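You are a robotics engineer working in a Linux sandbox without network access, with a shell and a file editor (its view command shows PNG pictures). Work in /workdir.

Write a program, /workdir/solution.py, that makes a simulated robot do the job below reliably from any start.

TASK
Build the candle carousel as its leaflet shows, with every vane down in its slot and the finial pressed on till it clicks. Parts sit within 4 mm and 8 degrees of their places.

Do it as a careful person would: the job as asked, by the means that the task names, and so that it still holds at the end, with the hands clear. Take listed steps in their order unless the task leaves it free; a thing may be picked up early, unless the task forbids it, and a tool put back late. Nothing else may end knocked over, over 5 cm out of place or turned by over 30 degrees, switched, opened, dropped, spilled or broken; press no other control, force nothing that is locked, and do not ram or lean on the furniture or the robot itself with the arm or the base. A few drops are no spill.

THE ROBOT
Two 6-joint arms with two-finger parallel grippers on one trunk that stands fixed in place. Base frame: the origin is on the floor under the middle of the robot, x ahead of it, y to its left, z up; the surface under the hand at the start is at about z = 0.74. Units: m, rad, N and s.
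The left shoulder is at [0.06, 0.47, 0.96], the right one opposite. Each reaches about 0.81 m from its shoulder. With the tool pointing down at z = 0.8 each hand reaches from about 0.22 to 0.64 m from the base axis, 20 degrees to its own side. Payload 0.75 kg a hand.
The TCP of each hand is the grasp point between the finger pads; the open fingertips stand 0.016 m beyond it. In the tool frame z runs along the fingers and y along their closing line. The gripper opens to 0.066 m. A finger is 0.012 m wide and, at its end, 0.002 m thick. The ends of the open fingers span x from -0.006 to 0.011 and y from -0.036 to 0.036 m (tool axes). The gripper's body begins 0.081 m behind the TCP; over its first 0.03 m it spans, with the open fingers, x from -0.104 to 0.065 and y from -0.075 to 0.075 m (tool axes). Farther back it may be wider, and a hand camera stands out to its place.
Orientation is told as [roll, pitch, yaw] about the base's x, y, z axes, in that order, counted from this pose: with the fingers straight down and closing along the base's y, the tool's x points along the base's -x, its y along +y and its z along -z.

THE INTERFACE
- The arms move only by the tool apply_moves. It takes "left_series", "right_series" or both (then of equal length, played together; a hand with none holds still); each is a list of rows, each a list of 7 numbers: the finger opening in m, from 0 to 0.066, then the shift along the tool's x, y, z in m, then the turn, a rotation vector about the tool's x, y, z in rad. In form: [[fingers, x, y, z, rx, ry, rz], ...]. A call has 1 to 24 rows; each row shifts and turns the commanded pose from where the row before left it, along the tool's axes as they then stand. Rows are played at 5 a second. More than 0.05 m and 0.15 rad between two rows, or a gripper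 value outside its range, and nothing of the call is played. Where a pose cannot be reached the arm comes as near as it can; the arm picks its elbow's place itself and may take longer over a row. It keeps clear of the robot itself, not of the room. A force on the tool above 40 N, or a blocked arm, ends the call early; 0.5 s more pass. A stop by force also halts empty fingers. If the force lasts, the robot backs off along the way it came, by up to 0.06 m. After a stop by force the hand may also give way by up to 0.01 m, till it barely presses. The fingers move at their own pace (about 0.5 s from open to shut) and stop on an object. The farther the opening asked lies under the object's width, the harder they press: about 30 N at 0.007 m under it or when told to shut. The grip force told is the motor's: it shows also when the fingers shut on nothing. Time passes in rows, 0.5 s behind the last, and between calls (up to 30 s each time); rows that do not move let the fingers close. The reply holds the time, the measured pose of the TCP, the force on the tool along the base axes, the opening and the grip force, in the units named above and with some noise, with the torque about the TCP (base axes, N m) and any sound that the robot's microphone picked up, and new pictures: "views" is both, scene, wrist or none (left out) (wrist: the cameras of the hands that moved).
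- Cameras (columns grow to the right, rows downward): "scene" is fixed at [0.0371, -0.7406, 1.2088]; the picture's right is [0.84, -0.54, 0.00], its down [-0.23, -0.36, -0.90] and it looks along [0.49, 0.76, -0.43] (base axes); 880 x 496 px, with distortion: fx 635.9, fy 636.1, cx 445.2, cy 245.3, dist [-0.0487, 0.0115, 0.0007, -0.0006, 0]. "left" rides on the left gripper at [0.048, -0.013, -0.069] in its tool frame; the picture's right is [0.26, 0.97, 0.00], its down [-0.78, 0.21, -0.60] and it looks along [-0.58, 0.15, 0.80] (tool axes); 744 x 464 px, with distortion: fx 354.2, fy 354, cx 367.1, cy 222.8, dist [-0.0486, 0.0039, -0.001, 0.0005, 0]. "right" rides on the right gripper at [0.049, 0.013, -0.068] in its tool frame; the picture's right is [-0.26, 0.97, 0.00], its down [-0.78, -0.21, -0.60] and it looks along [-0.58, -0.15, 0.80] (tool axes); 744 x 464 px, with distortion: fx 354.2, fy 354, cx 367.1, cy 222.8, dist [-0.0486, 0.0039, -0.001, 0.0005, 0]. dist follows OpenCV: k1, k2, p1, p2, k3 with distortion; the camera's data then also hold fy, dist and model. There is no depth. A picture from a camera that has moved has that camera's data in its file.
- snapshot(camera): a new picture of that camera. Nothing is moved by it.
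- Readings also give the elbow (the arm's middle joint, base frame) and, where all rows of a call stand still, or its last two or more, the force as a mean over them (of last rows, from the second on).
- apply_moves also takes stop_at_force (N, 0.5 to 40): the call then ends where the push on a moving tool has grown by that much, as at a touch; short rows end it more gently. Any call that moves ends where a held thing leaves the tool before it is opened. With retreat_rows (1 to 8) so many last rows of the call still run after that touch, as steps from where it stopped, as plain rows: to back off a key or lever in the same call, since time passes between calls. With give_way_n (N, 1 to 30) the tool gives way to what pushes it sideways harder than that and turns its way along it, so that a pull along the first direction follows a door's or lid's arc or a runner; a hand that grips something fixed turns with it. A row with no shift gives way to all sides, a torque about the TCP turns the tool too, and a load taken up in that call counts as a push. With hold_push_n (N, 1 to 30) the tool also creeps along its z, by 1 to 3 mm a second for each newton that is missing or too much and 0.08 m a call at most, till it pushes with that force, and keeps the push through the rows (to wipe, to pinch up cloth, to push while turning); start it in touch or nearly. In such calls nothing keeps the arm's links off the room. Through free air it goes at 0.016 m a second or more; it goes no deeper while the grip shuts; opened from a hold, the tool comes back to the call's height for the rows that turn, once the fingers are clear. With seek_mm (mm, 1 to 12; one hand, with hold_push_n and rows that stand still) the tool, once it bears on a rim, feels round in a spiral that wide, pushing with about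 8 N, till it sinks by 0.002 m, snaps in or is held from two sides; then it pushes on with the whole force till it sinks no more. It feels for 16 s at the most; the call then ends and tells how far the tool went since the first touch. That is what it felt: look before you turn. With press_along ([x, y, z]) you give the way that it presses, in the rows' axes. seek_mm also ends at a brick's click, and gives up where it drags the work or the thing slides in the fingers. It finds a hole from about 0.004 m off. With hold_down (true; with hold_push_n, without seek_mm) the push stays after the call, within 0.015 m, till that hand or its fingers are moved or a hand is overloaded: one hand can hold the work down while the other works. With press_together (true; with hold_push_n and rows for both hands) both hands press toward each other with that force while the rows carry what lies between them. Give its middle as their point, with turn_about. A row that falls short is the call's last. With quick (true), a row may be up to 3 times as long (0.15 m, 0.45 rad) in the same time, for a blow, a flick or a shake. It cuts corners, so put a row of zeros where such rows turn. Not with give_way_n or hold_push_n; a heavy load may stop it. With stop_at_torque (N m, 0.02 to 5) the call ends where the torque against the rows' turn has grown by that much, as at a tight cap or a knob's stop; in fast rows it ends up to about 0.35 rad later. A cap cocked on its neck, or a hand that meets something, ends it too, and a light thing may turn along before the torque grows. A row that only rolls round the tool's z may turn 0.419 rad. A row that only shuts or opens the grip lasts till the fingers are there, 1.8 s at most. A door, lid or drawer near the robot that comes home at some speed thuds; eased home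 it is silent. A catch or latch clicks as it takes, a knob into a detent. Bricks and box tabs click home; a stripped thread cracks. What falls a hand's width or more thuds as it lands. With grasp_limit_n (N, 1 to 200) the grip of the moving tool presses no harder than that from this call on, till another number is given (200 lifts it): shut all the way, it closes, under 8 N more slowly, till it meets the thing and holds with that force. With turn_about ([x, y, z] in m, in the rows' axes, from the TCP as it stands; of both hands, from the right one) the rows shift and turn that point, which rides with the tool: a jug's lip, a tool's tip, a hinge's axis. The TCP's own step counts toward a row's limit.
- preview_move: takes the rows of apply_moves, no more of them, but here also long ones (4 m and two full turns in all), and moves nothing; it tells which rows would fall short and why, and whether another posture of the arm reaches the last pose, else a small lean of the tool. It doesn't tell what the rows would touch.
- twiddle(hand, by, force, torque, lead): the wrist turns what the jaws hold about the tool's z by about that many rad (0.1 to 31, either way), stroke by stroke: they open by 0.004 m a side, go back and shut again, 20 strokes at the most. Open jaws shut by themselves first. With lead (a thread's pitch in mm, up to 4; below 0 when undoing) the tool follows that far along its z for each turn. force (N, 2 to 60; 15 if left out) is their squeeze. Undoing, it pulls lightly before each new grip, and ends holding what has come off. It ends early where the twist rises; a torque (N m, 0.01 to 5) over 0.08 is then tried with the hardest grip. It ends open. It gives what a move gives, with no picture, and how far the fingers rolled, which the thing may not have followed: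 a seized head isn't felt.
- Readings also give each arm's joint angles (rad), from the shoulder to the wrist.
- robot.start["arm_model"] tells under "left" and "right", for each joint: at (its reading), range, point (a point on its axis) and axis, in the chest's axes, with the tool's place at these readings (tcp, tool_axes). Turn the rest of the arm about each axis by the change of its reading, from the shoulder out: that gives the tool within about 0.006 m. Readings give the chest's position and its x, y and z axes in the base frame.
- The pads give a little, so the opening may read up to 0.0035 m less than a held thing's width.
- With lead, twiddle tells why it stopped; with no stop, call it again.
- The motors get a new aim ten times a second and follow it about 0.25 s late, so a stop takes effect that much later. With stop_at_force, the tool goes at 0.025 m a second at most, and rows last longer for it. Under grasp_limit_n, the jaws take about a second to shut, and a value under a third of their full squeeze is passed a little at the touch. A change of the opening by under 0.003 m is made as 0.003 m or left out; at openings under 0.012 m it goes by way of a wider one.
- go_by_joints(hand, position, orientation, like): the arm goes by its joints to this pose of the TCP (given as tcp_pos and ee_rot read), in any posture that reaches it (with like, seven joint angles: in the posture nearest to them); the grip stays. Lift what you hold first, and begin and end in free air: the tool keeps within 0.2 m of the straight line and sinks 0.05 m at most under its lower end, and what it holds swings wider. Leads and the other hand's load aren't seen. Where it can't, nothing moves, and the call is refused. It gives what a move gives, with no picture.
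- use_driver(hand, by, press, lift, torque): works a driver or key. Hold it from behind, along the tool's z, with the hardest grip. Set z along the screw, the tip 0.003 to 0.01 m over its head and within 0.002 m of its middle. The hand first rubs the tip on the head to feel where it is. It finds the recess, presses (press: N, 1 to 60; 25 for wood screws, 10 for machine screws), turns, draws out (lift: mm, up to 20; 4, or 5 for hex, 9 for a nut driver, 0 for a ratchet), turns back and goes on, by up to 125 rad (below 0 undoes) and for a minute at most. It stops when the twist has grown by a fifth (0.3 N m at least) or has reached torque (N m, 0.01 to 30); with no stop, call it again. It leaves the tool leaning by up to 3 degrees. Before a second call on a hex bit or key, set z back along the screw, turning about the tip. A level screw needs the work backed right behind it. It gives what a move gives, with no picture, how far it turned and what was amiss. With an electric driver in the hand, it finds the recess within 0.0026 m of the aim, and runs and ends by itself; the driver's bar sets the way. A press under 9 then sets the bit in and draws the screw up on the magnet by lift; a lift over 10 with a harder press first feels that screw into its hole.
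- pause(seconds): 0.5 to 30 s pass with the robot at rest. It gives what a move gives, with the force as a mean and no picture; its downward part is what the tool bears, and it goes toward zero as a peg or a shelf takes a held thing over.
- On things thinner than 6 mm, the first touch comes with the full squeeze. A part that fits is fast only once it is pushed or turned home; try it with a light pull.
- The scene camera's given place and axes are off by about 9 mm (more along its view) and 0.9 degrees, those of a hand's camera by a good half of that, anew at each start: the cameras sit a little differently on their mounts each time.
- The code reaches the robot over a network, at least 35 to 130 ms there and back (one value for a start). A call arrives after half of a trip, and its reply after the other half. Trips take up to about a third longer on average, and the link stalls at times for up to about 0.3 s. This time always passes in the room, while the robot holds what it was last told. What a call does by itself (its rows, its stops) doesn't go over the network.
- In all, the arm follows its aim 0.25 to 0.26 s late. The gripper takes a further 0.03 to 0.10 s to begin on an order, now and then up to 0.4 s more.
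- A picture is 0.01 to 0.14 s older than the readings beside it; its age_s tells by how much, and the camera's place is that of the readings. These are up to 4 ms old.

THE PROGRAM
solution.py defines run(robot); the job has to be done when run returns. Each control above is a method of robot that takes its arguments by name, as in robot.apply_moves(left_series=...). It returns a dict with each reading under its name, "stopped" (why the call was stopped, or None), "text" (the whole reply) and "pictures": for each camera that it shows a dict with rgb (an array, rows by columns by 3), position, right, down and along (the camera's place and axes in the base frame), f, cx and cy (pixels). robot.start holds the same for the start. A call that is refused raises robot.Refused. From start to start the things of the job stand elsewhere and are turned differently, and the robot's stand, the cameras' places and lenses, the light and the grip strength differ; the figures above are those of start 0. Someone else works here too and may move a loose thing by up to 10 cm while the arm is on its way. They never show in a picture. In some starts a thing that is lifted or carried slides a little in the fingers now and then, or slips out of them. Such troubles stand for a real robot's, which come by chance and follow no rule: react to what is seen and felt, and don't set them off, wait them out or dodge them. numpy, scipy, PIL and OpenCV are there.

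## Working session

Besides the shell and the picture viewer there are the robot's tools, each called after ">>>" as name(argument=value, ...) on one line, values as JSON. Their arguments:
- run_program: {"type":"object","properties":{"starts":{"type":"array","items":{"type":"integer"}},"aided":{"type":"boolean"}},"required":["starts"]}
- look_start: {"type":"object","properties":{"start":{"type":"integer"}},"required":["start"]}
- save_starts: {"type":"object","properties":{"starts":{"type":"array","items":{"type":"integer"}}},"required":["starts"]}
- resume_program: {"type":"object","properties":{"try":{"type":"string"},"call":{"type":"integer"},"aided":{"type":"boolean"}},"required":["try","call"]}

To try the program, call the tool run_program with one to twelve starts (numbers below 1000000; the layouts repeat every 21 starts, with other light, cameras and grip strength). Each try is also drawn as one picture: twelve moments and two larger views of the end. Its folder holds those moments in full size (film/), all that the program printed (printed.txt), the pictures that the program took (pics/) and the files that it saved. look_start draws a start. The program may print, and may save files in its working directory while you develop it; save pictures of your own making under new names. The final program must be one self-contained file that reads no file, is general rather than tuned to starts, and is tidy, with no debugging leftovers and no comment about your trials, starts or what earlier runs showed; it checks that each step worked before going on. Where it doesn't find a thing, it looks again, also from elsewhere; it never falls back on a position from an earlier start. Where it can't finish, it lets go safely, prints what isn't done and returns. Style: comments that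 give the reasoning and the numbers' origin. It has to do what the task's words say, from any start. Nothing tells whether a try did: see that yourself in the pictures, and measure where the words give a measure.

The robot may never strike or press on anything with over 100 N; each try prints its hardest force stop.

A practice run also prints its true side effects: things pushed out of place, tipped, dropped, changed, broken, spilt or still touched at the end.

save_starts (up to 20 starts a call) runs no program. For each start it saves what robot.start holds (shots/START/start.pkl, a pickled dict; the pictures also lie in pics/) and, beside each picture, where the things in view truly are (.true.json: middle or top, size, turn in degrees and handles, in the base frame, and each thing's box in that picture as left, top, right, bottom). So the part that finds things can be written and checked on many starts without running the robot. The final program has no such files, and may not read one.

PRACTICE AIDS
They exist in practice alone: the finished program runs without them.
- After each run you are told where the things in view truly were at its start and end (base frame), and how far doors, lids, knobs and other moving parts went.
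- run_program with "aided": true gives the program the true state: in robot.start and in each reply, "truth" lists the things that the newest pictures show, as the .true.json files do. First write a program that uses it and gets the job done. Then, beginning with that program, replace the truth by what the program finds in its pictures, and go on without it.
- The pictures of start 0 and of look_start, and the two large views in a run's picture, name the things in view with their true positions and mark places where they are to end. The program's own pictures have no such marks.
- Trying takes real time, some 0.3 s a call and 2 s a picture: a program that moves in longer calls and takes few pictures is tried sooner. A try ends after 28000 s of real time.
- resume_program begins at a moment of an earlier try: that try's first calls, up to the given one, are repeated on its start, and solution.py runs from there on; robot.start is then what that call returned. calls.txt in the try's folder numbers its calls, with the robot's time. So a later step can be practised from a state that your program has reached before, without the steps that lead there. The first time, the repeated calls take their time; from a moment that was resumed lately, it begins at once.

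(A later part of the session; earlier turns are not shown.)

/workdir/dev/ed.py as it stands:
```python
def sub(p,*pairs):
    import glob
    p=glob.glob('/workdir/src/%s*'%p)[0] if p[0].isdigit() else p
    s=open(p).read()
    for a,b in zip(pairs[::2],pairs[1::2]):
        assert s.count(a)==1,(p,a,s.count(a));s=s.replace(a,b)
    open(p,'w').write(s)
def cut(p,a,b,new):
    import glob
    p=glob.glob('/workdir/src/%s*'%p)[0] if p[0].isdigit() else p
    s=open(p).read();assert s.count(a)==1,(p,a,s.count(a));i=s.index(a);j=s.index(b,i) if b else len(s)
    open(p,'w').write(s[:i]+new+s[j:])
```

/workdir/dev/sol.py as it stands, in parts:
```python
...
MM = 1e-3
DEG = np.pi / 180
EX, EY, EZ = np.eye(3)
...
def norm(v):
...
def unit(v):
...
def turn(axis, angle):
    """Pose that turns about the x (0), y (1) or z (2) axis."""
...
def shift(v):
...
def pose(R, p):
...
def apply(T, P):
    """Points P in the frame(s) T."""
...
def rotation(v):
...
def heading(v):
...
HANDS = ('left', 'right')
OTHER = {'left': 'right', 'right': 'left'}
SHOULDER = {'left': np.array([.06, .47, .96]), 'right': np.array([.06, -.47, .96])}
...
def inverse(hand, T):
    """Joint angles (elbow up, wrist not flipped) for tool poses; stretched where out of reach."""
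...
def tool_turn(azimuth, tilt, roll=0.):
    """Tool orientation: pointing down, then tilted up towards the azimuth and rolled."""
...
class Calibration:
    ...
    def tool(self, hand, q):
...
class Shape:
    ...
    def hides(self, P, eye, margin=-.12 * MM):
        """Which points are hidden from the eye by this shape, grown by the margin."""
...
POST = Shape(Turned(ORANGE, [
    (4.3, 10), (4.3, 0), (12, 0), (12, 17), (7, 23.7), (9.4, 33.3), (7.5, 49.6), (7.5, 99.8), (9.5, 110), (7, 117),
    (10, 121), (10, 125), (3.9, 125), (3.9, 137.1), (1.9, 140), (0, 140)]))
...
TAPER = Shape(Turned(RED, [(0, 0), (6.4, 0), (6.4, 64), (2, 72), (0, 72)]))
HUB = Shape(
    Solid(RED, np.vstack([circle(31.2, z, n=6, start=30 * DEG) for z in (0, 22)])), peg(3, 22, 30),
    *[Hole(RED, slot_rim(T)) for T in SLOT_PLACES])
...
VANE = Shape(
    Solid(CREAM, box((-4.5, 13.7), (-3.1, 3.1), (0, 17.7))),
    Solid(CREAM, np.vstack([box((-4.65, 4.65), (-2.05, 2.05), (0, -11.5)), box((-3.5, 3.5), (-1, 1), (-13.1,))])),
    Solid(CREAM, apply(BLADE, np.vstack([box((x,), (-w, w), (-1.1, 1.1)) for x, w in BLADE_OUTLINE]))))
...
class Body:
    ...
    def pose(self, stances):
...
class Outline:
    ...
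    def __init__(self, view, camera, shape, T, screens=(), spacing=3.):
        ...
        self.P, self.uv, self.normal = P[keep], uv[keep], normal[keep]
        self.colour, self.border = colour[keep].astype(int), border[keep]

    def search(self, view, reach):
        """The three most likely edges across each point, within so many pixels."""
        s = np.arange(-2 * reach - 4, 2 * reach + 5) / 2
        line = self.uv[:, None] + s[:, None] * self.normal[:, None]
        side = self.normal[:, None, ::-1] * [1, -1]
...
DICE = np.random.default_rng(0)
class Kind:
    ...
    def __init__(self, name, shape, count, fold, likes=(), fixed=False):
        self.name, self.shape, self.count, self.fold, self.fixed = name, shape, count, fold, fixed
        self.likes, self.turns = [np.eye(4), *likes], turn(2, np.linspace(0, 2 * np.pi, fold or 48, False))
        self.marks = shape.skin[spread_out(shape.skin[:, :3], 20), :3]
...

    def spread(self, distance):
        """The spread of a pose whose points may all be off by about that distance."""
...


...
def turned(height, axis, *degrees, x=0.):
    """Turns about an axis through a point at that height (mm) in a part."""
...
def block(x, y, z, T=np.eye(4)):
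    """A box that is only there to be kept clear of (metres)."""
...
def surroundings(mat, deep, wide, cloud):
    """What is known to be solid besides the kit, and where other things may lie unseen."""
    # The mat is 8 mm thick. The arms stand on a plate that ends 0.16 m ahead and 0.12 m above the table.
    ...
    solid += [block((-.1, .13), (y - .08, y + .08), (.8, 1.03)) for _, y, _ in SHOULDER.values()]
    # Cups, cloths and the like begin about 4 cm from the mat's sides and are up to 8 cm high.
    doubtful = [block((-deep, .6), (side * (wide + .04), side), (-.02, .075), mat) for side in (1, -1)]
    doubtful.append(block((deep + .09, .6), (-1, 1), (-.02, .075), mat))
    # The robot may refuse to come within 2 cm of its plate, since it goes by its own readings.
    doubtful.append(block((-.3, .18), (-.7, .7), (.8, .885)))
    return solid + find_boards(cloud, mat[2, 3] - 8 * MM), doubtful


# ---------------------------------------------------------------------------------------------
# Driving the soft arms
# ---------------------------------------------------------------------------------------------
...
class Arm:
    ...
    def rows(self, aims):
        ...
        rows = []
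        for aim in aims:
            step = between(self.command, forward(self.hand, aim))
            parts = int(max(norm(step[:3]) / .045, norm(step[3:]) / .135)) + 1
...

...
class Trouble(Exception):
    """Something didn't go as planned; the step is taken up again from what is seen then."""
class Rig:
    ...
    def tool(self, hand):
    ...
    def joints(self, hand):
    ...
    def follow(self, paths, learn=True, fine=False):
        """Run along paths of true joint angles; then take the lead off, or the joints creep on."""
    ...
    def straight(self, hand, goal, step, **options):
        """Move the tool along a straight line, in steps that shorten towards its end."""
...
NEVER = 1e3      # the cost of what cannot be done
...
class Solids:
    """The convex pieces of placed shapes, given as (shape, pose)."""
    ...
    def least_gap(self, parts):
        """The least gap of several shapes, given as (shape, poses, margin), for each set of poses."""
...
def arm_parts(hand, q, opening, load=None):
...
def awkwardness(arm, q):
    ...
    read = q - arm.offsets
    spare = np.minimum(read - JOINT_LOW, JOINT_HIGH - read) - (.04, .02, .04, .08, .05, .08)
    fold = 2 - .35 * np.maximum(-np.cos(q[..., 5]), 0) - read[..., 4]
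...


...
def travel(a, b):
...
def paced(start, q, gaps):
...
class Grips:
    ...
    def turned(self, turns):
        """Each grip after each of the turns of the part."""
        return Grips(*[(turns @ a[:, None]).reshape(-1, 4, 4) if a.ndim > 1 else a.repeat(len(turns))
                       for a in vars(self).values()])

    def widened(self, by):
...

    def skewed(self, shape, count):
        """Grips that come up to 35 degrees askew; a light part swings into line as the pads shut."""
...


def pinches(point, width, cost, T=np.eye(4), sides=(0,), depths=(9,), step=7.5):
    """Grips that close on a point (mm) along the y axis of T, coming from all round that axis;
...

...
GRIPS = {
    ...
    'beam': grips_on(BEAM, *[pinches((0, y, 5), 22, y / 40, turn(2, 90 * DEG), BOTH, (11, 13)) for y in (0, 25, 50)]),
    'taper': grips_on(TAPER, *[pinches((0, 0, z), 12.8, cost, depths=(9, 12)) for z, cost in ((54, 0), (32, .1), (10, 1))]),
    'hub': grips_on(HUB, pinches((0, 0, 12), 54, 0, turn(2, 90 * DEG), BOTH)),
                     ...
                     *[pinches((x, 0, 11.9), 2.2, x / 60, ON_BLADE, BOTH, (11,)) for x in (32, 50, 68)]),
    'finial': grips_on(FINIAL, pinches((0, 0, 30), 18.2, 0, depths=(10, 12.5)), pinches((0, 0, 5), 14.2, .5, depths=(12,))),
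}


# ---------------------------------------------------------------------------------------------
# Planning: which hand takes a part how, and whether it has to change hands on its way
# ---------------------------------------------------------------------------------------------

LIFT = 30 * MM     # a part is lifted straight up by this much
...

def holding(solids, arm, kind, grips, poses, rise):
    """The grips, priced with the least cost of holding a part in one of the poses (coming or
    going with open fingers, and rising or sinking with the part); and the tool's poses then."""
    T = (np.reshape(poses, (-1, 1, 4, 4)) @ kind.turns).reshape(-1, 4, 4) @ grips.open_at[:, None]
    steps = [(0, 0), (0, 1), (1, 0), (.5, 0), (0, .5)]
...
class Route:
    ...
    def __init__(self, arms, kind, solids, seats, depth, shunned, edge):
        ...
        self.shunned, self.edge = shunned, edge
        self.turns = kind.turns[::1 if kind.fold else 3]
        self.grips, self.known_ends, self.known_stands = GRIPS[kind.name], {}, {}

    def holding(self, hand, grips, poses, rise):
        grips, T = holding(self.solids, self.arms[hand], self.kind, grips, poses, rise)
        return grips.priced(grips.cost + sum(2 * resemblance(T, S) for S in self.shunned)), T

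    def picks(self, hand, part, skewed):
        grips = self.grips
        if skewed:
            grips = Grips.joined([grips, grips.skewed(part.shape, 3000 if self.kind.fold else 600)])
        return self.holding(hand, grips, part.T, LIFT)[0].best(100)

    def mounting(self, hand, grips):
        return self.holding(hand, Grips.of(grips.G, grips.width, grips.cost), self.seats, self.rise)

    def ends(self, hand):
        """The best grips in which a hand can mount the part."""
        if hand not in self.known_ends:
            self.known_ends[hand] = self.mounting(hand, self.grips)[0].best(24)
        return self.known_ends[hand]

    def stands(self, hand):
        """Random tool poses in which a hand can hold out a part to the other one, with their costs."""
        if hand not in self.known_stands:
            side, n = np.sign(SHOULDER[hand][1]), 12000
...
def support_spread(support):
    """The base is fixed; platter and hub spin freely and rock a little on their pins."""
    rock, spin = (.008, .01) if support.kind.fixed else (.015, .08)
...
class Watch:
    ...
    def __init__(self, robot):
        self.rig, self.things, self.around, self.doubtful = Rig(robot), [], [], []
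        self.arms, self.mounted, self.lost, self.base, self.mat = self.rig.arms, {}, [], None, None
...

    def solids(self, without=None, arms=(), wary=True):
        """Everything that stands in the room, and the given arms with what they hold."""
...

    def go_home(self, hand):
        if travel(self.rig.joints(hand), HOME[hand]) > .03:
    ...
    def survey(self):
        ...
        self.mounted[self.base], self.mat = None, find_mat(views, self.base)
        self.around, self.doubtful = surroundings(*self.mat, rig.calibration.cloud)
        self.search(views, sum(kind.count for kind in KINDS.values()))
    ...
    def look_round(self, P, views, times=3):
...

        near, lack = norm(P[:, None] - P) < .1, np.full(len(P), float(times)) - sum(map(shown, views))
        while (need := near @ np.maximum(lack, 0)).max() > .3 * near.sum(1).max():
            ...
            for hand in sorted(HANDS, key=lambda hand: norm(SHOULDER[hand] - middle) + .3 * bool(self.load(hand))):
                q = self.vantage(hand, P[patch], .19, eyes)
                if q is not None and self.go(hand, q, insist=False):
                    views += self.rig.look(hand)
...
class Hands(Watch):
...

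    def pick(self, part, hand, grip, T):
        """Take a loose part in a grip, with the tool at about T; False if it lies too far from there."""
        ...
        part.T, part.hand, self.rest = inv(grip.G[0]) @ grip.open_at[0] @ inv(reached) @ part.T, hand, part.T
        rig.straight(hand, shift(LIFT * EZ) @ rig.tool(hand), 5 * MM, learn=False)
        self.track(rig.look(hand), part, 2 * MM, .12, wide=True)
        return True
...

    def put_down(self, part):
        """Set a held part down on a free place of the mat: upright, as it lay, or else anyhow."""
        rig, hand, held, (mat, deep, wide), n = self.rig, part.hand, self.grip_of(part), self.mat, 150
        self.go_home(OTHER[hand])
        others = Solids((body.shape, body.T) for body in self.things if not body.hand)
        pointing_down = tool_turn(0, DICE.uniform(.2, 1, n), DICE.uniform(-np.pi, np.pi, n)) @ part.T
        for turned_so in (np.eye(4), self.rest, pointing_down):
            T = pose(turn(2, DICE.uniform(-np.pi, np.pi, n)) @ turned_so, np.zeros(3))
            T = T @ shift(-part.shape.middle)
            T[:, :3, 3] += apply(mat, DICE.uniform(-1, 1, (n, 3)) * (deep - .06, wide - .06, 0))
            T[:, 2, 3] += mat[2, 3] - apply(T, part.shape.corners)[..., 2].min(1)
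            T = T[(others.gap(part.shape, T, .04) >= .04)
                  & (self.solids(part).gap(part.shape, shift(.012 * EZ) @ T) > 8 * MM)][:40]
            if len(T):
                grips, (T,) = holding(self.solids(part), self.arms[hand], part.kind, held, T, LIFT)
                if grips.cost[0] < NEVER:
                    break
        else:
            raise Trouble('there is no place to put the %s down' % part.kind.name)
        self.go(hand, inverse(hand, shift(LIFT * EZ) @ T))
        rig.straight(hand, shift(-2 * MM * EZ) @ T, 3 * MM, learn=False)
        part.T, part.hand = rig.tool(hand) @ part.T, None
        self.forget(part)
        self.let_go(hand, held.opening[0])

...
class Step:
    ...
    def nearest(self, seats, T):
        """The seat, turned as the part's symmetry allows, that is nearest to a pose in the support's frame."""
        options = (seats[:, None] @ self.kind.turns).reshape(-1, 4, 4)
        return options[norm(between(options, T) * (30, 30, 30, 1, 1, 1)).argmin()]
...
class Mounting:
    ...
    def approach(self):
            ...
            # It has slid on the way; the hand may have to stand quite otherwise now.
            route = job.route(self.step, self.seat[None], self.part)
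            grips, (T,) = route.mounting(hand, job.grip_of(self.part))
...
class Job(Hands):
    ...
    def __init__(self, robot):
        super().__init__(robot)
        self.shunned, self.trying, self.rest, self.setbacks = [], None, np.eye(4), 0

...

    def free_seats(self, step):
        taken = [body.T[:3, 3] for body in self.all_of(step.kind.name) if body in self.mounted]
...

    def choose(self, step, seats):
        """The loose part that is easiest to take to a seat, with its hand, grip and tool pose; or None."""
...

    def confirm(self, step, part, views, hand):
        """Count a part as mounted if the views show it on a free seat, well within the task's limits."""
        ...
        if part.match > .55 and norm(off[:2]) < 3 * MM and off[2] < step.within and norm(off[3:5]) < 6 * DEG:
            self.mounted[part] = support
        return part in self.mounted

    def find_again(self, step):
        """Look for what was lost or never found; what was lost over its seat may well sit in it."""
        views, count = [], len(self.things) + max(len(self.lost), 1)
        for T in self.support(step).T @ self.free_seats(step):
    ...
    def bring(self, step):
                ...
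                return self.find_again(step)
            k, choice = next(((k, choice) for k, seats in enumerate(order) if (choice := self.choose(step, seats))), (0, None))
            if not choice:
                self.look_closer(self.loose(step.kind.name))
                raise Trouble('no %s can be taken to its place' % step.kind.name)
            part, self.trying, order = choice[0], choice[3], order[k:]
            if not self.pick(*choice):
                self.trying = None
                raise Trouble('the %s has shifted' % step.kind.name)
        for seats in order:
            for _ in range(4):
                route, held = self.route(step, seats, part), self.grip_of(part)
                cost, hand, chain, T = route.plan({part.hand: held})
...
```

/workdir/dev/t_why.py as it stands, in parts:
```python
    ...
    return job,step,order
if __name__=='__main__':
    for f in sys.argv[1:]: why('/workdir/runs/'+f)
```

```bash
cd /workdir && cp -r src src_ctx9 && cat > /tmp/e.py <<'E'
from ed import sub,cut
# --- zones
sub('57', '''    """What is known to be solid besides the kit, and where other things may lie unseen."""''',
 '''    """What is known to be solid besides the kit; and the zones in which something may lie unseen,
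    from the likeliest to the least likely.""" '''.rstrip())
cut('57','    # Cups, cloths and the like','    return solid + find_boards','''    # The robot may refuse to come within 2 cm of its plate, since it goes by its own readings.
    zones = [block((-.3, .18), (-.7, .7), (.8, .885))]
    # Cups, cloths and the like begin about 4 cm from the mat's sides and are up to 8 cm high.
    for gap in (.1, .04):
        zones += [block((-deep, .6), (side * (wide + gap), side), (-.02, .075), mat) for side in (1, -1)]
        zones.append(block((deep + gap + .05, .6), (-1, 1), (-.02, .075), mat))
''')
sub('57','mat[2, 3] - 8 * MM), doubtful','mat[2, 3] - 8 * MM), zones')
sub('85','self.rig, self.things, self.around, self.doubtful = Rig(robot), [], [], []','self.rig, self.things, self.around, self.zones = Rig(robot), [], [], []',
 'self.around, self.doubtful = surroundings','self.around, self.zones = surroundings',
 '"""The base is fixed; platter and hub spin freely and rock a little on their pins."""','"""The base stays put; platter and hub spin freely and rock a little on their pins."""')
cut('85','    def solids(self','    def go_home(','''    def solids(self, without=(), arms=(), zones=None):
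        """Everything that stands in the room, the zones, and the given arms with what they hold."""
        placed = [(body.shape, body.pose(self.rig.stances))
                  for body in self.things + self.lost + self.around + (self.zones if zones is None else zones)
                  if body not in without and body.hand in (None, *arms)]
        for hand in arms:
            placed += [part[:2] for part in arm_parts(hand, self.rig.joints(hand), self.arms[hand].stance.opening)]
        return Solids(placed)

    def go(self, hand, goal, insist=True, zones=()):
        """Take an arm to a posture, round whatever is in its way; tells whether there was a way."""
        start, arm = self.rig.joints(hand), self.arms[hand]
        if travel(start, goal) < 3 * MM:
            return True
        # It keeps out of all zones but those in which it begins or ends.
        ends = arm_parts(hand, np.array([start, goal]), arm.stance.opening, self.load(hand))
        zones = [zone for zone in [*self.zones, *zones] if Solids([(zone.shape, zone.T)]).least_gap(ends).min() > 0]
        for caution in (1, .6, .35, .15) if insist else (1,):
            way = find_way(arm, start, goal, self.solids((), [OTHER[hand]], zones), arm.stance.opening, self.load(hand), caution)
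            if way:
                with suppress(*[Trouble] * (not insist)):
                    self.rig.follow({hand: paced(start, *way)})
                    return True
        if insist:
            raise Trouble('there is no clear way for the %s arm' % hand)
        return False

    def rise_above(self, hand, zone):
        """Take an arm out of a zone upwards, with as little of a move to the side as may be."""
        arm, T, n = self.arms[hand], self.rig.tool(hand), 400
        back = DICE.random((n, 1)) ** 2 * unit(SHOULDER[hand] - T[:3, 3]) * (.15, .15, 0)
        ways = np.vstack([np.zeros(3), back + DICE.uniform(0, .25, (n, 1)) * EZ])
        q = inverse(hand, shift(ways) @ T)
        gaps = self.solids((), [OTHER[hand]], [zone]).least_gap(arm_parts(hand, q, arm.stance.opening, self.load(hand)))
        costs = awkwardness(arm, q) + 5 * travel(q, q[0]) + 20 * norm(ways[:, :2]) + NEVER * (gaps < ROOMY)
        if gaps[0] < ROOMY and costs.min() < NEVER:
            self.go(hand, q[costs.argmin()], insist=False)

''')
sub('85','''        near, lack = norm(P[:, None] - P) < .1,''','''        # What is missing may stand anywhere; the arms keep above it.
        tops = [max(KINDS[name].shape.corners[:, 2].max(), .07) for name in self.missing() if not KINDS[name].fixed]
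        unseen = [block((-1, 1), (-1, 1), (-.02, max(tops) + 5 * MM), self.mat[0])] if tops else []
        for hand, zone in itertools.product(HANDS, unseen):
            self.rise_above(hand, zone)
        near, lack = norm(P[:, None] - P) < .1,''',
 '''                q = self.vantage(hand, P[patch], .19, eyes)
                if q is not None and self.go(hand, q, insist=False):''','''                q = self.vantage(hand, P[patch], .19, eyes, [(zone.shape, zone.T) for zone in unseen])
                if q is not None and self.go(hand, q, False, unseen):''')
# --- tree outline
sub('50','''        self.colour, self.border = colour[keep].astype(int), border[keep]
''','''        self.colour, self.border = colour[keep].astype(int), border[keep]
        if shape is TREE and len(keep):
            # From above, a tier has the next one behind it; green on green shows no better than an inner edge.
            inside, beside = apply(inv(T), eye), self.P + .7 * MM * unit(out[keep])
            self.border &= ~shape.hides(beside + .06 * unit(beside - inside), inside)
''')
# --- turns, limits
sub('55','fold or 48','fold or 120')
sub('70','- (.04, .02, .04, .08, .05, .08)','- (.04, .008, .04, .08, .05, .08)')
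sub('60','''        for aim in aims:
            step = between''','''        for aim in np.clip(aims, JOINT_LOW + .002, JOINT_HIGH - .002):
            step = between''')
# --- grips
cut('75','    def skewed(self','def pinches(','''    def skewed(self, count):
        """Grips that come up to 35 degrees askew; a light part swings into line as the pads shut."""
        grips = self[DICE.integers(len(self), size=count)]
        skews = unit(DICE.normal(size=(count, 3)) * (1, .5, 1)) * DICE.uniform(8, 35, (count, 1)) * DEG
        grips.open_at = grips.G @ shift(PADS) @ pose(rotation(skews), np.zeros(3)) @ shift(-PADS)
        grips.opening = np.minimum(grips.opening + DICE.uniform(.005, .03, count) * norm(skews), OPEN)
        grips.cost = grips.cost + .5 + 8 * norm(skews) ** 2
        return grips


''')
sub('75','''        """Each grip after each of the turns of the part."""
        return Grips(*[(turns @ a[:, None]).reshape(-1, 4, 4) if a.ndim > 1 else a.repeat(len(turns))
                       for a in vars(self).values()])
''','''        """Each grip after each of the turns of the part (or after its own row of them)."""
        return Grips(*[(turns @ a[:, None]).reshape(-1, 4, 4) if a.ndim > 1 else a.repeat(turns.shape[-3])
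                       for a in vars(self).values()])
''','for z, cost in ((54, 0), (32, .1), (10, 1))','for z, cost in ((54, 0), (60, .4), (32, .1), (10, 1))',
'''pinches((0, 0, 5), 14.2, .5, depths=(12,))),
}''','''pinches((0, 0, 5), 14.2, .5, depths=(12,))),
}
# More ways to get a vane off the table: by its blade's rim, by its block lengthwise, or from edge to edge.
RIM_GRIPS = grips_on(VANE, pinches((4.6, 0, 3), 18.2, 1.5, turn(2, 90 * DEG), BOTH, (11, 13), 15), *[
    pinches(apply(BLADE, np.array([x, side * y, 0])), 2.2, 1.5, ON_BLADE, BOTH, (11,), 15)
    for x, y in ((40, 5), (56, 8), (70, 11), (80, 0)) for side in {1, -np.sign(y) or 1}])
EDGE_GRIPS = grips_on(VANE, *[pinches((x, 0, 11.9), 2 * np.interp(x + 5, *BLADE_OUTLINE.T), 2, pose(BLADE, np.zeros(3)),
                                      BOTH, (11, 13.5), 15) for x in (24, 40, 56, 66)])''')
# --- plan
sub('80','def holding(solids, arm, kind, grips, poses, rise):','def holding(solids, arm, grips, poses, rise):',
 'T = (np.reshape(poses, (-1, 1, 4, 4)) @ kind.turns).reshape(-1, 4, 4) @ grips.open_at[:, None]','T = np.reshape(poses, (-1, 4, 4)) @ grips.open_at[:, None]',
 'self.turns = kind.turns[::1 if kind.fold else 3]','self.turns = kind.turns[::1 if kind.fold else 8]')
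cut('80','    def holding(self, hand','    def ends(self','''    def holding(self, hand, grips, poses, rise):
        grips, T = holding(self.solids, self.arms[hand], grips, poses, rise)
        return grips.priced(grips.cost + sum(2 * resemblance(T, S) for S in self.shunned)), T

    def picks(self, hand, part, skewed):
        """The best grips in which a hand can take the part up; each is turned as the hand comes to it."""
        grips = Grips.joined([self.grips] + [RIM_GRIPS] * (part.shape is VANE))
        plain = Grips.joined([grips] + [EDGE_GRIPS] * (part.shape is VANE))
        plain, T = self.holding(hand, plain, self.kind.alike(part.T), LIFT)
        found = [plain.turned((inv(part.T) @ T @ inv(plain.open_at))[:, None])]
        # What stands in a rack or on a peg cannot swing into line, and would jam.
        if skewed and not (part.shape in (VANE, TAPER, POST) and part.T[2, 2] > .97):
            grips = grips.skewed(20000)
            grips = self.holding(hand, grips.turned(DICE.choice(self.kind.turns, (len(grips), 1))), part.T, LIFT)[0]
            grips = grips[np.argsort(grips.cost)[:2000]]
            found.append(grips.priced(grips.cost + NEVER * (grips.room(part.shape) < 2 * MM)))
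        return Grips.joined(found).best(100)

    def mounting(self, hand, grips):
        return self.holding(hand, Grips.of(grips.G, grips.width, grips.cost), self.kind.alike(self.seats), self.rise)

''')
sub('55','''    def spread(self, distance):''','''    def alike(self, poses):
        """All the poses that look the same as the given ones."""
        return (np.reshape(poses, (-1, 1, 4, 4)) @ self.turns).reshape(-1, 4, 4)

    def spread(self, distance):''')
sub('90','options = (seats[:, None] @ self.kind.turns).reshape(-1, 4, 4)','options = self.kind.alike(seats)')
E
PYTHONPATH=dev python /tmp/e.py && grep -n "holding(\|solids(\|doubtful\|wary" src/8[57]*.py src/90*.py
```

```text
src/85_watch.py:57:    def solids(self, without=(), arms=(), zones=None):
src/85_watch.py:75:            way = find_way(arm, start, goal, self.solids((), [OTHER[hand]], zones), arm.stance.opening, self.load(hand), caution)
src/85_watch.py:90:        gaps = self.solids((), [OTHER[hand]], [zone]).least_gap(arm_parts(hand, q, arm.stance.opening, self.load(hand)))
src/85_watch.py:113:        solids = Solids(self.solids(arms=[OTHER[hand]]).placed + list(coming))
src/87_hands.py:79:                       & (self.solids().least_gap(arm_parts(hand, stops, grip.opening[0])) > 12 * MM))
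src/87_hands.py:146:                  & (self.solids(part).gap(part.shape, shift(.012 * EZ) @ T) > 8 * MM)][:40]
src/87_hands.py:148:                grips, (T,) = holding(self.solids(part), self.arms[hand], part.kind, held, T, LIFT)
src/90_job.py:175:    def route(self, step, seats, part, wary=True):
src/90_job.py:176:        return Route(self.arms, step.kind, self.solids(part, wary=wary), self.support(step).T @ seats,
src/90_job.py:188:        seats, support, now, losses = self.free_seats(step), self.support(step), self.solids(), []
src/90_job.py:191:            a, b = (sum(min(holding(solids, arm, step.kind, GRIPS[step.kind.name], seat, step.entries[0] + HOVER)[0].cost.min(), 5)
src/90_job.py:199:        for skewed, wary in ((False, True), (True, True), (True, False)):
src/90_job.py:201:                route = self.route(step, seats, part, wary)
src/90_job.py:203:                plans.append((cost + 2 * (not wary), part, hand, chain, route))
src/90_job.py:210:            return part, hand, chain[0], route.holding(hand, chain[0], part.T, LIFT)[1][0]
```

```bash
cd /workdir && cat > /tmp/e.py <<'E'
from ed import sub,cut
sub('75','''        """Each grip after each of the turns of the part (or after its own row of them)."""
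        return Grips(*[(turns @ a[:, None]).reshape(-1, 4, 4) if a.ndim > 1 else a.repeat(turns.shape[-3])
''','''        """Each grip after each of the turns of the part."""
        return Grips(*[(turns @ a[:, None]).reshape(-1, 4, 4) if a.ndim > 1 else a.repeat(len(turns))
''')
sub('80','T = np.reshape(poses, (-1, 4, 4)) @ grips.open_at[:, None]','T = poses @ grips.open_at[:, None]')
cut('80','    def picks(self','    def mounting(self','''    def picks(self, hand, part, skewed):
        """The best grips in which a hand can take the part up."""
        grips, poses = Grips.joined([self.grips] + [RIM_GRIPS] * (part.shape is VANE)), self.kind.alike(part.T)
        found = [self.holding(hand, Grips.joined([grips] + [EDGE_GRIPS] * (part.shape is VANE)), poses, LIFT)[0]]
        # What stands in a rack or on a peg cannot swing into line, and would jam.
        if skewed and not (part.shape in (VANE, TAPER, POST) and part.T[2, 2] > .97):
            grips = self.holding(hand, grips.skewed(20000), DICE.choice(poses, (20000, 1)), LIFT)[0]
            grips = grips[np.argsort(grips.cost)[:2000]]
            found.append(grips.priced(grips.cost + NEVER * (grips.room(part.shape) < 2 * MM)))
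        return Grips.joined(found).best(100)

    def tool_for(self, hand, grip, part):
        return self.holding(hand, grip, self.kind.alike(part.T), LIFT)[1][0]

''')
sub('80','''    going with open fingers, and rising or sinking with the part); and the tool's poses then."""''',
'''    going with open fingers, and rising or sinking with the part); and the tool's poses then.
    The poses are the same for all grips, or one row of them for each."""''')
# hands
sub('87','''        rig.straight(hand, shift(LIFT * EZ) @ rig.tool(hand), 5 * MM, learn=False)
        self.track''','''        self.lift(hand, part, grip)
        self.track''','''    def pick(self, part''','''    def lift(self, hand, part, grip):
        """Lift a part off its place. One that has jammed in its rack is let go, or the whole mat would come along."""
        rig, low = self.rig, self.rig.tool(hand)
        rig.straight(hand, shift(LIFT * EZ) @ low, 5 * MM, learn=False)
        # A free lift ends less than 4 mm short, or else with less than 10 N.
        if rig.tool(hand)[2, 3] < low[2, 3] + LIFT - 4 * MM and rig.reply[hand + '_ft_force'][2] < -10:
            rig.straight(hand, low, 5 * MM, learn=False)
            self.release(part, grip.opening[0])
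            raise Trouble('the %s is stuck' % part.kind.name)

    def release(self, part, opening):
        """Let go of a part that is not mounted; where it comes to rest has to be looked for."""
        hand = part.hand
        part.T, part.hand = self.rig.tool(hand) @ part.T, None
        self.forget(part)
        self.let_go(hand, opening)

    def pick(self, part''')
cut('87','    def put_down(self',None,'''    def put_down(self, part):
        """Set a held part down on a free and handy place of the mat: upright, as it lay, or else anyhow."""
        rig, hand, held, (mat, deep, wide), n = self.rig, part.hand, self.grip_of(part), self.mat, 600
        self.go_home(OTHER[hand])
        others, solids = Solids((body.shape, body.T) for body in self.things if not body.hand), self.solids([part])
        pointing_down = tool_turn(0, DICE.uniform(.2, 1, n), DICE.uniform(-np.pi, np.pi, n)) @ part.T
        # A vane cannot stand on its tab.
        for turned_so in [np.eye(4), self.rest, pointing_down][part.shape is VANE:]:
            places = apply(mat, DICE.uniform(-1, 1, (n, 3)) * (deep - .06, wide - .06, 0))
            T = shift(places) @ pose(turn(2, DICE.uniform(-np.pi, np.pi, n)) @ turned_so, np.zeros(3)) @ shift(-part.shape.middle)
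            T[:, 2, 3] += mat[2, 3] - apply(T, part.shape.corners)[..., 2].min(1)
            # The arms work best 0.33 to 0.55 m from a shoulder, and well away from the carousel.
            reach = np.min([norm((places - shoulder)[:, :2]) for shoulder in SHOULDER.values()], 0)
            T = T[np.argsort(np.maximum(abs(reach - .44) - .11, 0) + np.maximum(.2 - norm(places - self.base.T[:3, 3]), 0))]
            T = T[(others.gap(part.shape, T, .04) >= .04) & (solids.gap(part.shape, shift(.012 * EZ) @ T) > 8 * MM)]
            for some in np.split(T, (25, 70))[:2]:
                if len(some):
                    grips, (tool,) = holding(solids, self.arms[hand], held, part.kind.alike(some), LIFT)
                    if grips.cost[0] < NEVER:
                        self.go(hand, inverse(hand, shift(LIFT * EZ) @ tool))
                        rig.straight(hand, shift(-2 * MM * EZ) @ tool, 3 * MM, learn=False)
                        return self.release(part, held.opening[0])
        raise Trouble('there is no place to put the %s down' % part.kind.name)
''')
# job
cut('90','    def route(self','    def free_seats','''    def route(self, step, seats, solids):
        return Route(self.arms, step.kind, solids, seats, step.entries[0], self.shunned, self.mat[0][0, 3] - self.mat[1] - .02)

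''')
sub('90','route = job.route(self.step, self.seat[None], self.part)','route = job.route(self.step, self.support.T @ self.seat, job.solids([self.part]))',
 'holding(solids, arm, step.kind, GRIPS[step.kind.name], seat, step.entries[0] + HOVER)','holding(solids, arm, GRIPS[step.kind.name], step.kind.alike(seat), step.entries[0] + HOVER)',
 'route, held = self.route(step, seats, part), self.grip_of(part)','route, held = self.route(step, self.support(step).T @ seats, self.solids([part])), self.grip_of(part)')
cut('90','    def choose(self','    def confirm(self','''    def choose(self, step, seats, zones):
        """The loose part that is easiest to take to a seat, with its hand, grip and tool pose; or None."""
        plans = []
        for skewed in (False, True):
            for part in self.loose(step.kind.name):
                route = self.route(step, self.support(step).T @ seats, self.solids([part], zones=zones))
                cost, hand, chain, _ = route.plan({hand: route.picks(hand, part, skewed) for hand in HANDS})
                plans.append((cost, part, hand, chain, route))
                if cost < 1.5:
                    break
            if min(plan[0] for plan in plans) < 7:
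                break
        cost, part, hand, chain, route = min(plans, key=lambda plan: plan[0])
        if cost < NEVER:
            return part, hand, chain[0], route.tool_for(hand, chain[0], part)

    def in_danger(self):
        """A loose part that the growing carousel would make hard to get at, and how to take it now; or None."""
        def best_pick(solids):
            route = self.route(step, seats, solids)
            for skewed in (False, True):
                hand, grip = min(((hand, route.picks(hand, part, skewed).best(1)) for hand in HANDS),
                                 key=lambda option: option[1].cost.min(initial=NEVER))
                if (cost := grip.cost.min(initial=NEVER)) < 4:
                    break
            return cost, cost < NEVER and (part, hand, grip, route.tool_for(hand, grip, part))

        built, gone, poses = [], [], {'base': self.base.T}
        for step in STEPS:
            seats = poses[step.support] @ step.seats
            built, poses[step.kind.name] = built + [(step.kind.shape, T) for T in seats], seats[0]
            for part in self.loose(step.kind.name):
                later = best_pick(Solids(self.solids(gone + [part]).placed + built[:-1]))[0]
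                if later >= 4 and (now := best_pick(self.solids([part])))[0] < later - 1.5:
                    return now[1]
            gone += self.loose(step.kind.name) * (step.kind.name != 'vane')

    def fetch_early(self):
        """Move such a part to a handier place."""
        choice = self.in_danger()
        self.fetches = self.fetches - 1 if choice else 0
        if choice:
            self.take(choice)
            self.put_down(choice[0])

    def take(self, choice):
        self.trying = choice[3]
        if not self.pick(*choice):
            self.trying = None
            raise Trouble('the %s has shifted' % choice[0].kind.name)

''')
sub('90','''            self.mounted[part] = support
        return part in self.mounted''','''            self.mounted[part] = support
        if part.shape is HUB:
            # Any slot may count as the first. The one that faces away from the robot is hard to get
            # at between two vanes, so it is made one of the first three.
            part.T = max(part.kind.alike(part.T), key=lambda T: T[:3, 0] @ (1, -.18, 0))
        return part in self.mounted''',
'''            k, choice = next(((k, choice) for k, seats in enumerate(order) if (choice := self.choose(step, seats))), (0, None))
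''','''            if self.fetches:
                return self.fetch_early()
            # Only a part that cannot be had otherwise is fetched through the zones.
            k, choice = next(((k, choice) for count in (None, 4, 1) for k, seats in enumerate(order)
                              if (choice := self.choose(step, seats, self.zones[:count]))), (0, None))
''','''            part, self.trying, order = choice[0], choice[3], order[k:]
            if not self.pick(*choice):
                self.trying = None
                raise Trouble('the %s has shifted' % step.kind.name)
''','''            part, order = choice[0], order[k:]
            self.take(choice)
''','self.shunned, self.trying, self.rest, self.setbacks = [], None, np.eye(4), 0','self.shunned, self.trying, self.rest, self.setbacks, self.fetches = [], None, np.eye(4), 0, 6')
E
PYTHONPATH=dev python /tmp/e.py && cat >> dev/harness.py <<'E'
def upgrade(job):
    """checkpoints from before context 10"""
    if not hasattr(job,'zones'):
        job.zones=surroundings(*job.mat,np.zeros((0,3)))[1];job.fetches=6*(len(job.mounted)==1)
    return job
_und=undump
def undump(f,robot=None):
    o=_und(f,robot);return upgrade(o) if isinstance(o,Job) else o
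E
cat > dev/t_h.py <<'E'
from harness import *
def first(s):
    run='024' if s>=10 else '022'
    return undump(sorted(glob.glob('/workdir/runs/%s_start%d/ck_*.pkl'%(run,s)))[0])
print({k:len(v) for k,v in GRIPS.items()},len(RIM_GRIPS),len(EDGE_GRIPS))
for s in map(int,sys.argv[1:]):
    job=first(s);t=time.time();out=[]
    while (c:=job.in_danger()):
        out.append('%s %s %s %.1f'%(c[0].kind.name,c[0].middle*1e3,c[1],c[2].cost[0]));job.things.remove(c[0])
    print(s,out,'%.0fs'%(time.time()-t),flush=True)
E
./py dev/t_h.py 1 2 3 4 6 8 9 10 11 12 13 14 15 16 17 18 19 20
```

```text
{'platter': 328, 'tree': 141, 'post': 115, 'beam': 390, 'taper': 384, 'hub': 96, 'vane': 450, 'finial': 144} 297 309
1 [] 10s
2 [] 10s
3 [] 9s
4 [] 11s
6 [] 15s
8 [] 7s
9 [] 16s
10 [] 14s
11 [] 12s
12 [] 10s
13 ['vane [649.7  67.4 751.6] left 3.6'] 17s
14 [] 14s
15 [] 6s
16 [] 10s
17 ['vane [623.2 203.9 756.7] left 5.4'] 17s
18 [] 8s
19 ['finial [673.5 131.8 755.2] left 2.1'] 18s
20 [] 8s
```

```bash
cd /workdir && cat > dev/t_feas.py <<'E'
from harness import *
def first(s):
    run='024' if s>=10 else '022'
    return undump(sorted(glob.glob('/workdir/runs/%s_start%d/ck_*.pkl'%(run,s)))[0])
def ghost(job,upto):
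    P={'base':job.base.T};placed=[];gone=set()
    for st in STEPS[:upto]:
        gone.add(st.kind.name)
        for T in P[st.support]@st.seats: placed.append((st.kind.shape,T));P[st.kind.name]=T
    return placed,gone,P
def solids(job,upto,part,nz=None):
    placed,gone,P=ghost(job,upto)
    return Solids(placed+[(b.shape,b.T) for b in job.things+job.around+job.zones[:nz] if b is not part and (not b.kind or b.kind.name not in gone-{'vane'})])
def cost(job,sol,part,skewed):
    r=Route(job.arms,part.kind,sol,np.eye(4)[None],0,[],0)
    return min(r.picks(h,part,skewed).cost.min(initial=99) for h in HANDS)
if __name__=='__main__':
  for s in map(int,sys.argv[1:]):
    job=first(s);print('==',s,'base',job.base.T[:2,3]*1e3,'missing',job.missing())
    for k,st in enumerate(STEPS):
        if k==6: continue
        for part in job.loose(st.kind.name):
            c=cost(job,solids(job,k,part),part,False)
            if c>3:
                print('  ',part.kind.name,part.middle*1e3,'due:',*['%.1f'%cost(job,solids(job,k,part,w),part,sk) for w,sk in((None,0),(None,1),(4,1))],' start:',*['%.1f'%cost(job,solids(job,0,part,w),part,sk) for w,sk in((None,0),(None,1),(4,1))],flush=True)
E
cat > dev/t_seats.py <<'E'
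from t_feas import *
def report(job,name):
    out=[]
    for k,st in enumerate(STEPS):
        placed,gone,P=ghost(job,k);sup=P[st.support];row=[]
        spins=(-75,-60,-45) if st.kind.name=='vane' else (0,)
        for a in spins:
          for i,seat in enumerate(st.seats):
            S=sup@turn(2,a*DEG)
            pl=[(sh,T) for sh,T in placed if sh is not VANE]+[(VANE,S@T) for T in (STEPS[6].seats if k>6 else [])]+[(VANE,S@T) for T in (STEPS[7].seats if k>7 else [])]
            sol=Solids(pl+[(b.shape,b.T) for b in [job.base]+job.around+job.zones])
            row.append(min(holding(sol,arm,GRIPS[st.kind.name],st.kind.alike(S@seat),st.entries[0]+HOVER)[0].cost.min() for arm in job.arms.values()))
        out.append(st.kind.name[:2]+' '+' '.join('%.1f'%c if c<99 else 'X' for c in row))
    print(name,job.base.T[:2,3]*1e3,' | '.join(out),flush=True)
if __name__=='__main__':
  for s in map(int,sys.argv[1:]): report(first(s),s)
E
./py dev/t_feas.py 1 2 3 4 6 8 9 10 11 12 13 14 15 16 17 18 19 20 > /tmp/o1.txt & sleep 3; ./py dev/t_seats.py 1 2 3 4 6 8 9 10 11 12 13 14 15 16 17 18 19 20; wait; cat /tmp/o1.txt
```

```text
1 [439.7 130.1] pl 0.0 | tr 0.0 0.1 0.0 | po 0.0 0.0 | be 0.5 | ta 0.0 0.0 0.0 0.1 | hu 0.0 | va 0.5 0.5 0.5 0.5 0.5 0.5 0.5 0.5 0.5 | va 0.9 0.9 0.9 0.9 0.9 0.9 0.9 0.9 0.9 | fi 0.2
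2 [489.8  30.3] pl 0.0 | tr 0.7 0.1 0.1 | po 0.0 0.0 | be 0.5 | ta 0.1 0.0 0.0 0.1 | hu 0.0 | va 0.8 0.9 0.9 0.8 0.7 0.8 0.8 0.7 0.8 | va 1.5 0.9 0.9 0.9 0.9 0.9 0.9 0.9 0.9 | fi 0.4
3 [488.1  31.2] pl 0.0 | tr 0.6 0.1 0.1 | po 0.0 0.0 | be 0.5 | ta 0.1 0.0 0.0 0.1 | hu 0.0 | va 0.8 0.9 0.9 0.8 0.7 0.8 0.8 0.7 0.8 | va 1.4 0.9 0.9 0.9 0.9 0.9 0.9 0.9 0.9 | fi 0.4
4 [487.8  28.6] pl 0.0 | tr 0.7 0.1 0.1 | po 0.0 0.0 | be 0.4 | ta 0.1 0.0 0.0 0.1 | hu 0.0 | va 0.8 0.9 0.9 0.8 0.7 0.8 0.8 0.7 0.8 | va 1.5 0.9 0.9 0.9 0.9 0.9 0.9 0.9 0.9 | fi 0.4
6 [438.  85.] pl 0.0 | tr 0.1 0.1 0.0 | po 0.0 0.0 | be 0.5 | ta 0.0 0.0 0.0 0.1 | hu 0.0 | va 0.5 0.5 0.5 0.5 0.5 0.5 0.5 0.5 0.5 | va 0.9 0.9 0.9 0.9 0.9 0.9 0.9 0.9 0.9 | fi 0.2
8 [487.7  34.1] pl 0.0 | tr 0.5 0.1 0.1 | po 0.0 0.0 | be 0.5 | ta 0.1 0.0 0.0 0.1 | hu 0.0 | va 0.7 0.9 0.9 0.8 0.7 0.8 0.8 0.7 0.8 | va 1.4 0.9 0.9 0.9 0.9 0.9 0.9 0.9 0.9 | fi 0.4
9 [485.7  30.7] pl 0.0 | tr 0.5 0.1 0.1 | po 0.0 0.0 | be 0.5 | ta 0.1 0.0 0.0 0.1 | hu 0.0 | va 0.7 0.9 0.9 0.8 0.7 0.8 0.8 0.7 0.8 | va 1.4 0.9 0.9 0.9 0.9 0.9 0.9 0.9 0.9 | fi 0.4
10 [441.3  80.2] pl 0.0 | tr 0.2 0.1 0.0 | po 0.0 0.0 | be 0.5 | ta 0.0 0.0 0.0 0.1 | hu 0.0 | va 0.5 0.5 0.5 0.5 0.5 0.5 0.5 0.5 0.6 | va 0.9 0.9 0.9 0.9 0.9 0.9 0.9 0.9 0.9 | fi 0.2
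11 [437.4 -71.9] pl 0.0 | tr 0.2 0.1 0.1 | po 0.0 0.0 | be 0.4 | ta 0.1 0.0 0.0 0.0 | hu 0.0 | va 0.6 0.5 0.5 0.6 0.6 0.5 0.6 0.6 0.5 | va 1.6 0.9 0.9 0.9 0.9 0.9 0.9 0.9 0.9 | fi 0.2
12 [481.6 131. ] pl 0.0 | tr 0.3 0.1 0.0 | po 0.0 0.0 | be 0.5 | ta 0.1 0.0 0.0 0.4 | hu 0.0 | va 0.5 0.5 0.5 0.5 0.5 0.5 0.5 0.5 0.5 | va 0.9 0.9 0.9 0.9 0.9 0.9 0.9 0.9 1.1 | fi 0.2
13 [486.9  74.1] pl 0.0 | tr 0.4 0.1 0.1 | po 0.0 0.0 | be 0.5 | ta 0.1 0.0 0.0 0.1 | hu 0.0 | va 0.7 0.7 0.6 0.7 0.6 0.9 0.7 0.6 0.8 | va 1.4 0.9 0.9 0.9 0.9 0.9 0.9 0.9 0.9 | fi 0.3
14 [434.4  28.9] pl 0.0 | tr 0.4 0.1 0.1 | po 0.0 0.0 | be 0.4 | ta 0.1 0.0 0.0 0.1 | hu 0.0 | va 0.6 0.6 0.7 0.6 0.6 0.7 0.7 0.5 0.7 | va 0.9 0.9 0.9 0.9 0.9 0.9 0.9 0.9 0.9 | fi 0.3
15 [486.4  32.9] pl 0.0 | tr 0.5 0.1 0.1 | po 0.0 0.0 | be 0.5 | ta 0.1 0.0 0.0 0.1 | hu 0.0 | va 0.7 0.9 0.9 0.7 0.7 0.8 0.8 0.6 0.8 | va 1.4 0.9 0.9 0.9 0.9 0.9 0.9 0.9 0.9 | fi 0.4
16 [488.9  30.2] pl 0.0 | tr 0.6 0.1 0.1 | po 0.0 0.0 | be 0.5 | ta 0.1 0.0 0.0 0.1 | hu 0.0 | va 0.8 0.9 0.9 0.8 0.7 0.8 0.8 0.7 0.8 | va 1.5 0.9 0.9 0.9 0.9 0.9 0.9 0.9 0.9 | fi 0.4
17 [490.5 -69.7] pl 0.0 | tr 0.4 0.1 0.1 | po 0.0 0.0 | be 0.5 | ta 0.1 0.0 0.0 0.1 | hu 0.0 | va 0.9 0.7 0.6 0.8 0.7 0.5 0.8 0.8 0.5 | va 2.9 0.9 0.9 1.4 0.9 0.9 0.9 0.9 0.9 | fi 0.3
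18 [479.6  29.7] pl 0.0 | tr 0.4 0.1 0.1 | po 0.0 0.0 | be 0.4 | ta 0.1 0.0 0.0 0.1 | hu 0.0 | va 0.7 0.8 0.8 0.7 0.7 0.8 0.8 0.6 0.8 | va 1.4 0.9 0.9 0.9 0.9 0.9 0.9 0.9 0.9 | fi 0.4
19 [536.  126.2] pl 0.0 | tr 0.7 0.1 0.1 | po 0.0 0.0 | be 0.5 | ta 0.1 0.0 0.0 X | hu 0.0 | va 0.7 0.9 0.6 0.7 0.7 0.8 0.7 0.6 0.9 | va 2.4 0.9 0.9 0.9 0.9 1.0 0.9 0.9 1.4 | fi 0.3
20 [492.7 -20.1] pl 0.0 | tr 0.9 0.1 0.1 | po 0.0 0.0 | be 0.4 | ta 0.1 0.0 0.0 0.1 | hu 0.0 | va 0.8 0.8 0.7 0.8 0.9 0.7 0.8 0.8 0.7 | va 2.2 0.9 0.9 1.0 0.9 0.9 0.9 0.9 0.9 | fi 0.4
== 1 base [439.7 130.1] missing ['finial']
   beam [255.4  74.1 752.3] due: 3.2 3.2 3.2  start: 3.2 3.2 3.2
   vane [297.6 427.8 758.5] due: 3.6 3.4 2.8  start: 3.6 3.1 2.9
   vane [240.6 222.  757.8] due: 3.8 2.3 2.3  start: 1.5 1.5 1.5
== 2 base [489.8  30.3] missing []
   tree [658.9 -69.1 765.8] due: 99.0 4.9 7.7  start: 99.0 7.8 6.6
   vane [526.5 251.5 756.3] due: 99.0 2.9 2.9  start: 3.8 3.1 2.8
   vane [325.2 242.3 757.5] due: 3.3 3.3 3.3  start: 3.3 3.3 3.3
== 3 base [488.1  31.2] missing []
   tree [649.8 -26.4 768.3] due: 3.5 3.5 3.5  start: 3.5 3.5 3.5
   vane [274.1 213.5 759.7] due: 99.0 3.2 3.3  start: 99.0 3.3 3.3
== 4 base [487.8  28.6] missing []
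   vane [619.9 354.9 747.5] due: 99.0 5.7 2.5  start: 99.0 5.6 2.5
   vane [523.8 203.3 757.4] due: 99.0 2.7 2.9  start: 3.3 2.6 2.5
== 6 base [438.  85.] missing []
   beam [231.3  89.8 752.8] due: 99.0 99.0 99.0  start: 99.0 99.0 99.0
   vane [328.5 237.  759.1] due: 99.0 2.7 2.7  start: 1.5 1.5 1.5
== 8 base [487.7  34.1] missing []
   tree [682.8  78.8 750.4] due: 3.6 3.6 3.6  start: 3.6 3.6 3.6
   vane [351.2 357.  758.1] due: 3.5 3.1 1.5  start: 3.5 3.0 1.5
== 9 base [485.7  30.7] missing ['vane']
   vane [410.9 319.4 751.7] due: 99.0 6.0 4.1  start: 99.0 6.1 4.9
   vane [628.3 201.4 754.7] due: 99.0 5.3 5.2  start: 99.0 99.0 5.6
   vane [259.2 205.5 749.9] due: 4.6 4.6 4.6  start: 4.6 4.6 4.6
== 10 base [441.3  80.2] missing []
   vane [314.6 334.3 759.3] due: 99.0 2.3 1.5  start: 99.0 2.4 1.5
== 11 base [437.4 -71.9] missing []
   beam [262.1 -71.2 753.1] due: 99.0 4.6 3.4  start: 99.0 3.4 3.2
   vane [585.3 246.  752.6] due: 4.1 1.3 1.5  start: 4.1 1.2 1.3
   vane [567.2 125.2 759.5] due: 99.0 3.8 3.9  start: 99.0 3.8 3.6
== 12 base [481.6 131. ] missing []
   vane [361.  442.  761.6] due: 3.9 3.9 1.8  start: 3.9 3.9 1.8
== 13 base [486.9  74.1] missing []
   vane [649.7  67.4 751.6] due: 99.0 99.0 99.0  start: 99.0 4.0 3.4
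== 14 base [434.4  28.9] missing []
   beam [259.1  29.6 752.1] due: 99.0 3.0 3.2  start: 99.0 2.9 3.3
   vane [236.6 372.9 753.5] due: 99.0 6.3 5.2  start: 99.0 5.6 5.3
== 15 base [486.4  32.9] missing []
   vane [575.8 248.  753.9] due: 3.8 2.5 2.6  start: 1.9 1.9 1.9
== 16 base [488.9  30.2] missing []
   vane [604.4 370.9 750.1] due: 3.0 3.0 1.4  start: 3.0 3.0 1.3
   vane [541.7 213.4 757.7] due: 99.0 3.2 3.6  start: 3.6 3.0 3.0
== 17 base [490.5 -69.7] missing []
   vane [623.2 203.9 756.7] due: 99.0 4.8 3.7  start: 99.0 5.2 3.7
   vane [666.5  65.7 749.4] due: 99.0 6.0 5.2  start: 99.0 4.7 4.2
== 18 base [479.6  29.7] missing []
== 19 base [536.  126.2] missing []
   vane [411.7 449.3 757.2] due: 3.7 2.5 1.5  start: 3.7 2.7 1.5
   finial [673.5 131.8 755.2] due: 99.0 99.0 99.0  start: 2.1 2.1 2.1
== 20 base [492.7 -20.1] missing []
   vane [532.1 312.3 760. ] due: 4.1 2.6 2.7  start: 4.1 2.7 2.7
   vane [318.1 134.9 760.1] due: 3.1 3.0 2.8  start: 3.1 3.1 3.0
```

```bash
cd /workdir && grep -n "beam" runs/022_start6/log.txt | grep -v "fit" | head -8 | cut -c1-200; cat > dev/t_h.py <<'E'
from t_feas import *
job=first(6);part,=job.loose('beam')
print('beam6',[('%.1f'%cost(job,solids(job,3,part,w),part,sk)) for w in (1,0) for sk in (0,1)])
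job=first(19);st=STEPS[4]
placed,gone,P=ghost(job,4)
sol=Solids(placed+[(b.shape,b.T) for b in [job.base]+job.around+job.zones])
seat=P['base']@st.seats[3];arm=job.arms['right'];print(seat[:3,3]*1e3,arm.offsets*1e3)
G=GRIPS['taper']
for rise in (st.entries[0]+HOVER,):
    T=(st.kind.alike(seat)@G.open_at[:,None]).reshape(-1,4,4)
    q=[inverse('right',shift(up*rise*EZ)@T@shift(-b*BACK_OFF*EZ)) for b,up in ((0,0),(0,1),(1,0))]
    ok=np.max([awkwardness(arm,x) for x in q],0)<NEVER;print(ok.sum())
    op=G.opening.repeat(120)[ok];w=G.width.repeat(120)[ok]
    g=np.array([sol.least_gap(arm_parts('right',x[ok],o)) for x,o in zip(q,(op,w,op))])
    for k in np.argsort(-g.min(0))[:6]:
        t=T[ok][k];print(g[:,k]*1e3,'az %.0f tilt %.0f'%(heading(t[:3,2])/DEG,np.arccos(-t[2,2])/DEG),'z',(apply(t,PADS)-seat[:3,3])*1e3,((q[0][ok][k]-arm.offsets)*100))
E
./py dev/t_h.py
```

```text
1:  42  114  detect 20 base 0.93 post 0.87 post 0.85 tape 0.85 tape 0.82 tape 0.81 tape 0.81 tape 0.82 vane 0.78 vane 0.71 plat 0.88 hub 0.97 beam 0.73 tree 0.77 tree 0.75 tree 0.75 fini 0.71 vane 0.9
171: 249  544  pick beam left [231.3  89.8 747.8] up [0. 0. 1.] w 22.0 cost 2.2 tilt nan skew 0 at [-0. -0.  8.]
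182: 263  573  mount beam left [  0.   0. 141.] tilt 0
207: 324  674  mounted beam [ 1.  -0.  -1.4 -0.3  1.5 -0.1] 0.87
beam6 ['99.0', '99.0', '2.0', '2.0']
[594.7  66.1 765.4] [  9.5   0.8   5.6 -51.7  29.8   2.4]
394
[ 0.9 -0.9 10.3] az 65 tilt 75 z [-0.8 -1.8 54.5] [  65.3  120.9   81.6  194.6   45.8 -206.9]
[ 0.1 -1.4  8.5] az 65 tilt 75 z [-0.8 -1.8 60.5] [  65.3  119.4   82.5  193.6   45.6 -205.7]
[-1.8 -1.6  7.2] az 62 tilt 75 z [-0.9 -1.7 54.5] [  67.   118.7   86.3  207.    41.  -217.3]
[-1.7 -1.9  7. ] az 65 tilt 68 z [-0.8 -1.7 54.8] [  66.   119.    75.9  151.5   40.5 -164.7]
[-1.9 -0.8  5.8] az 62 tilt 75 z [ 0.4  0.9 53.7] [  67.2  120.1   83.5  204.6   40.3 -214.5]
[-2.3 -1.4  6.6] az 68 tilt 68 z [-0.7 -1.7 60.8] [  64.5  120.6   70.6  143.5   47.3 -158.4]
```

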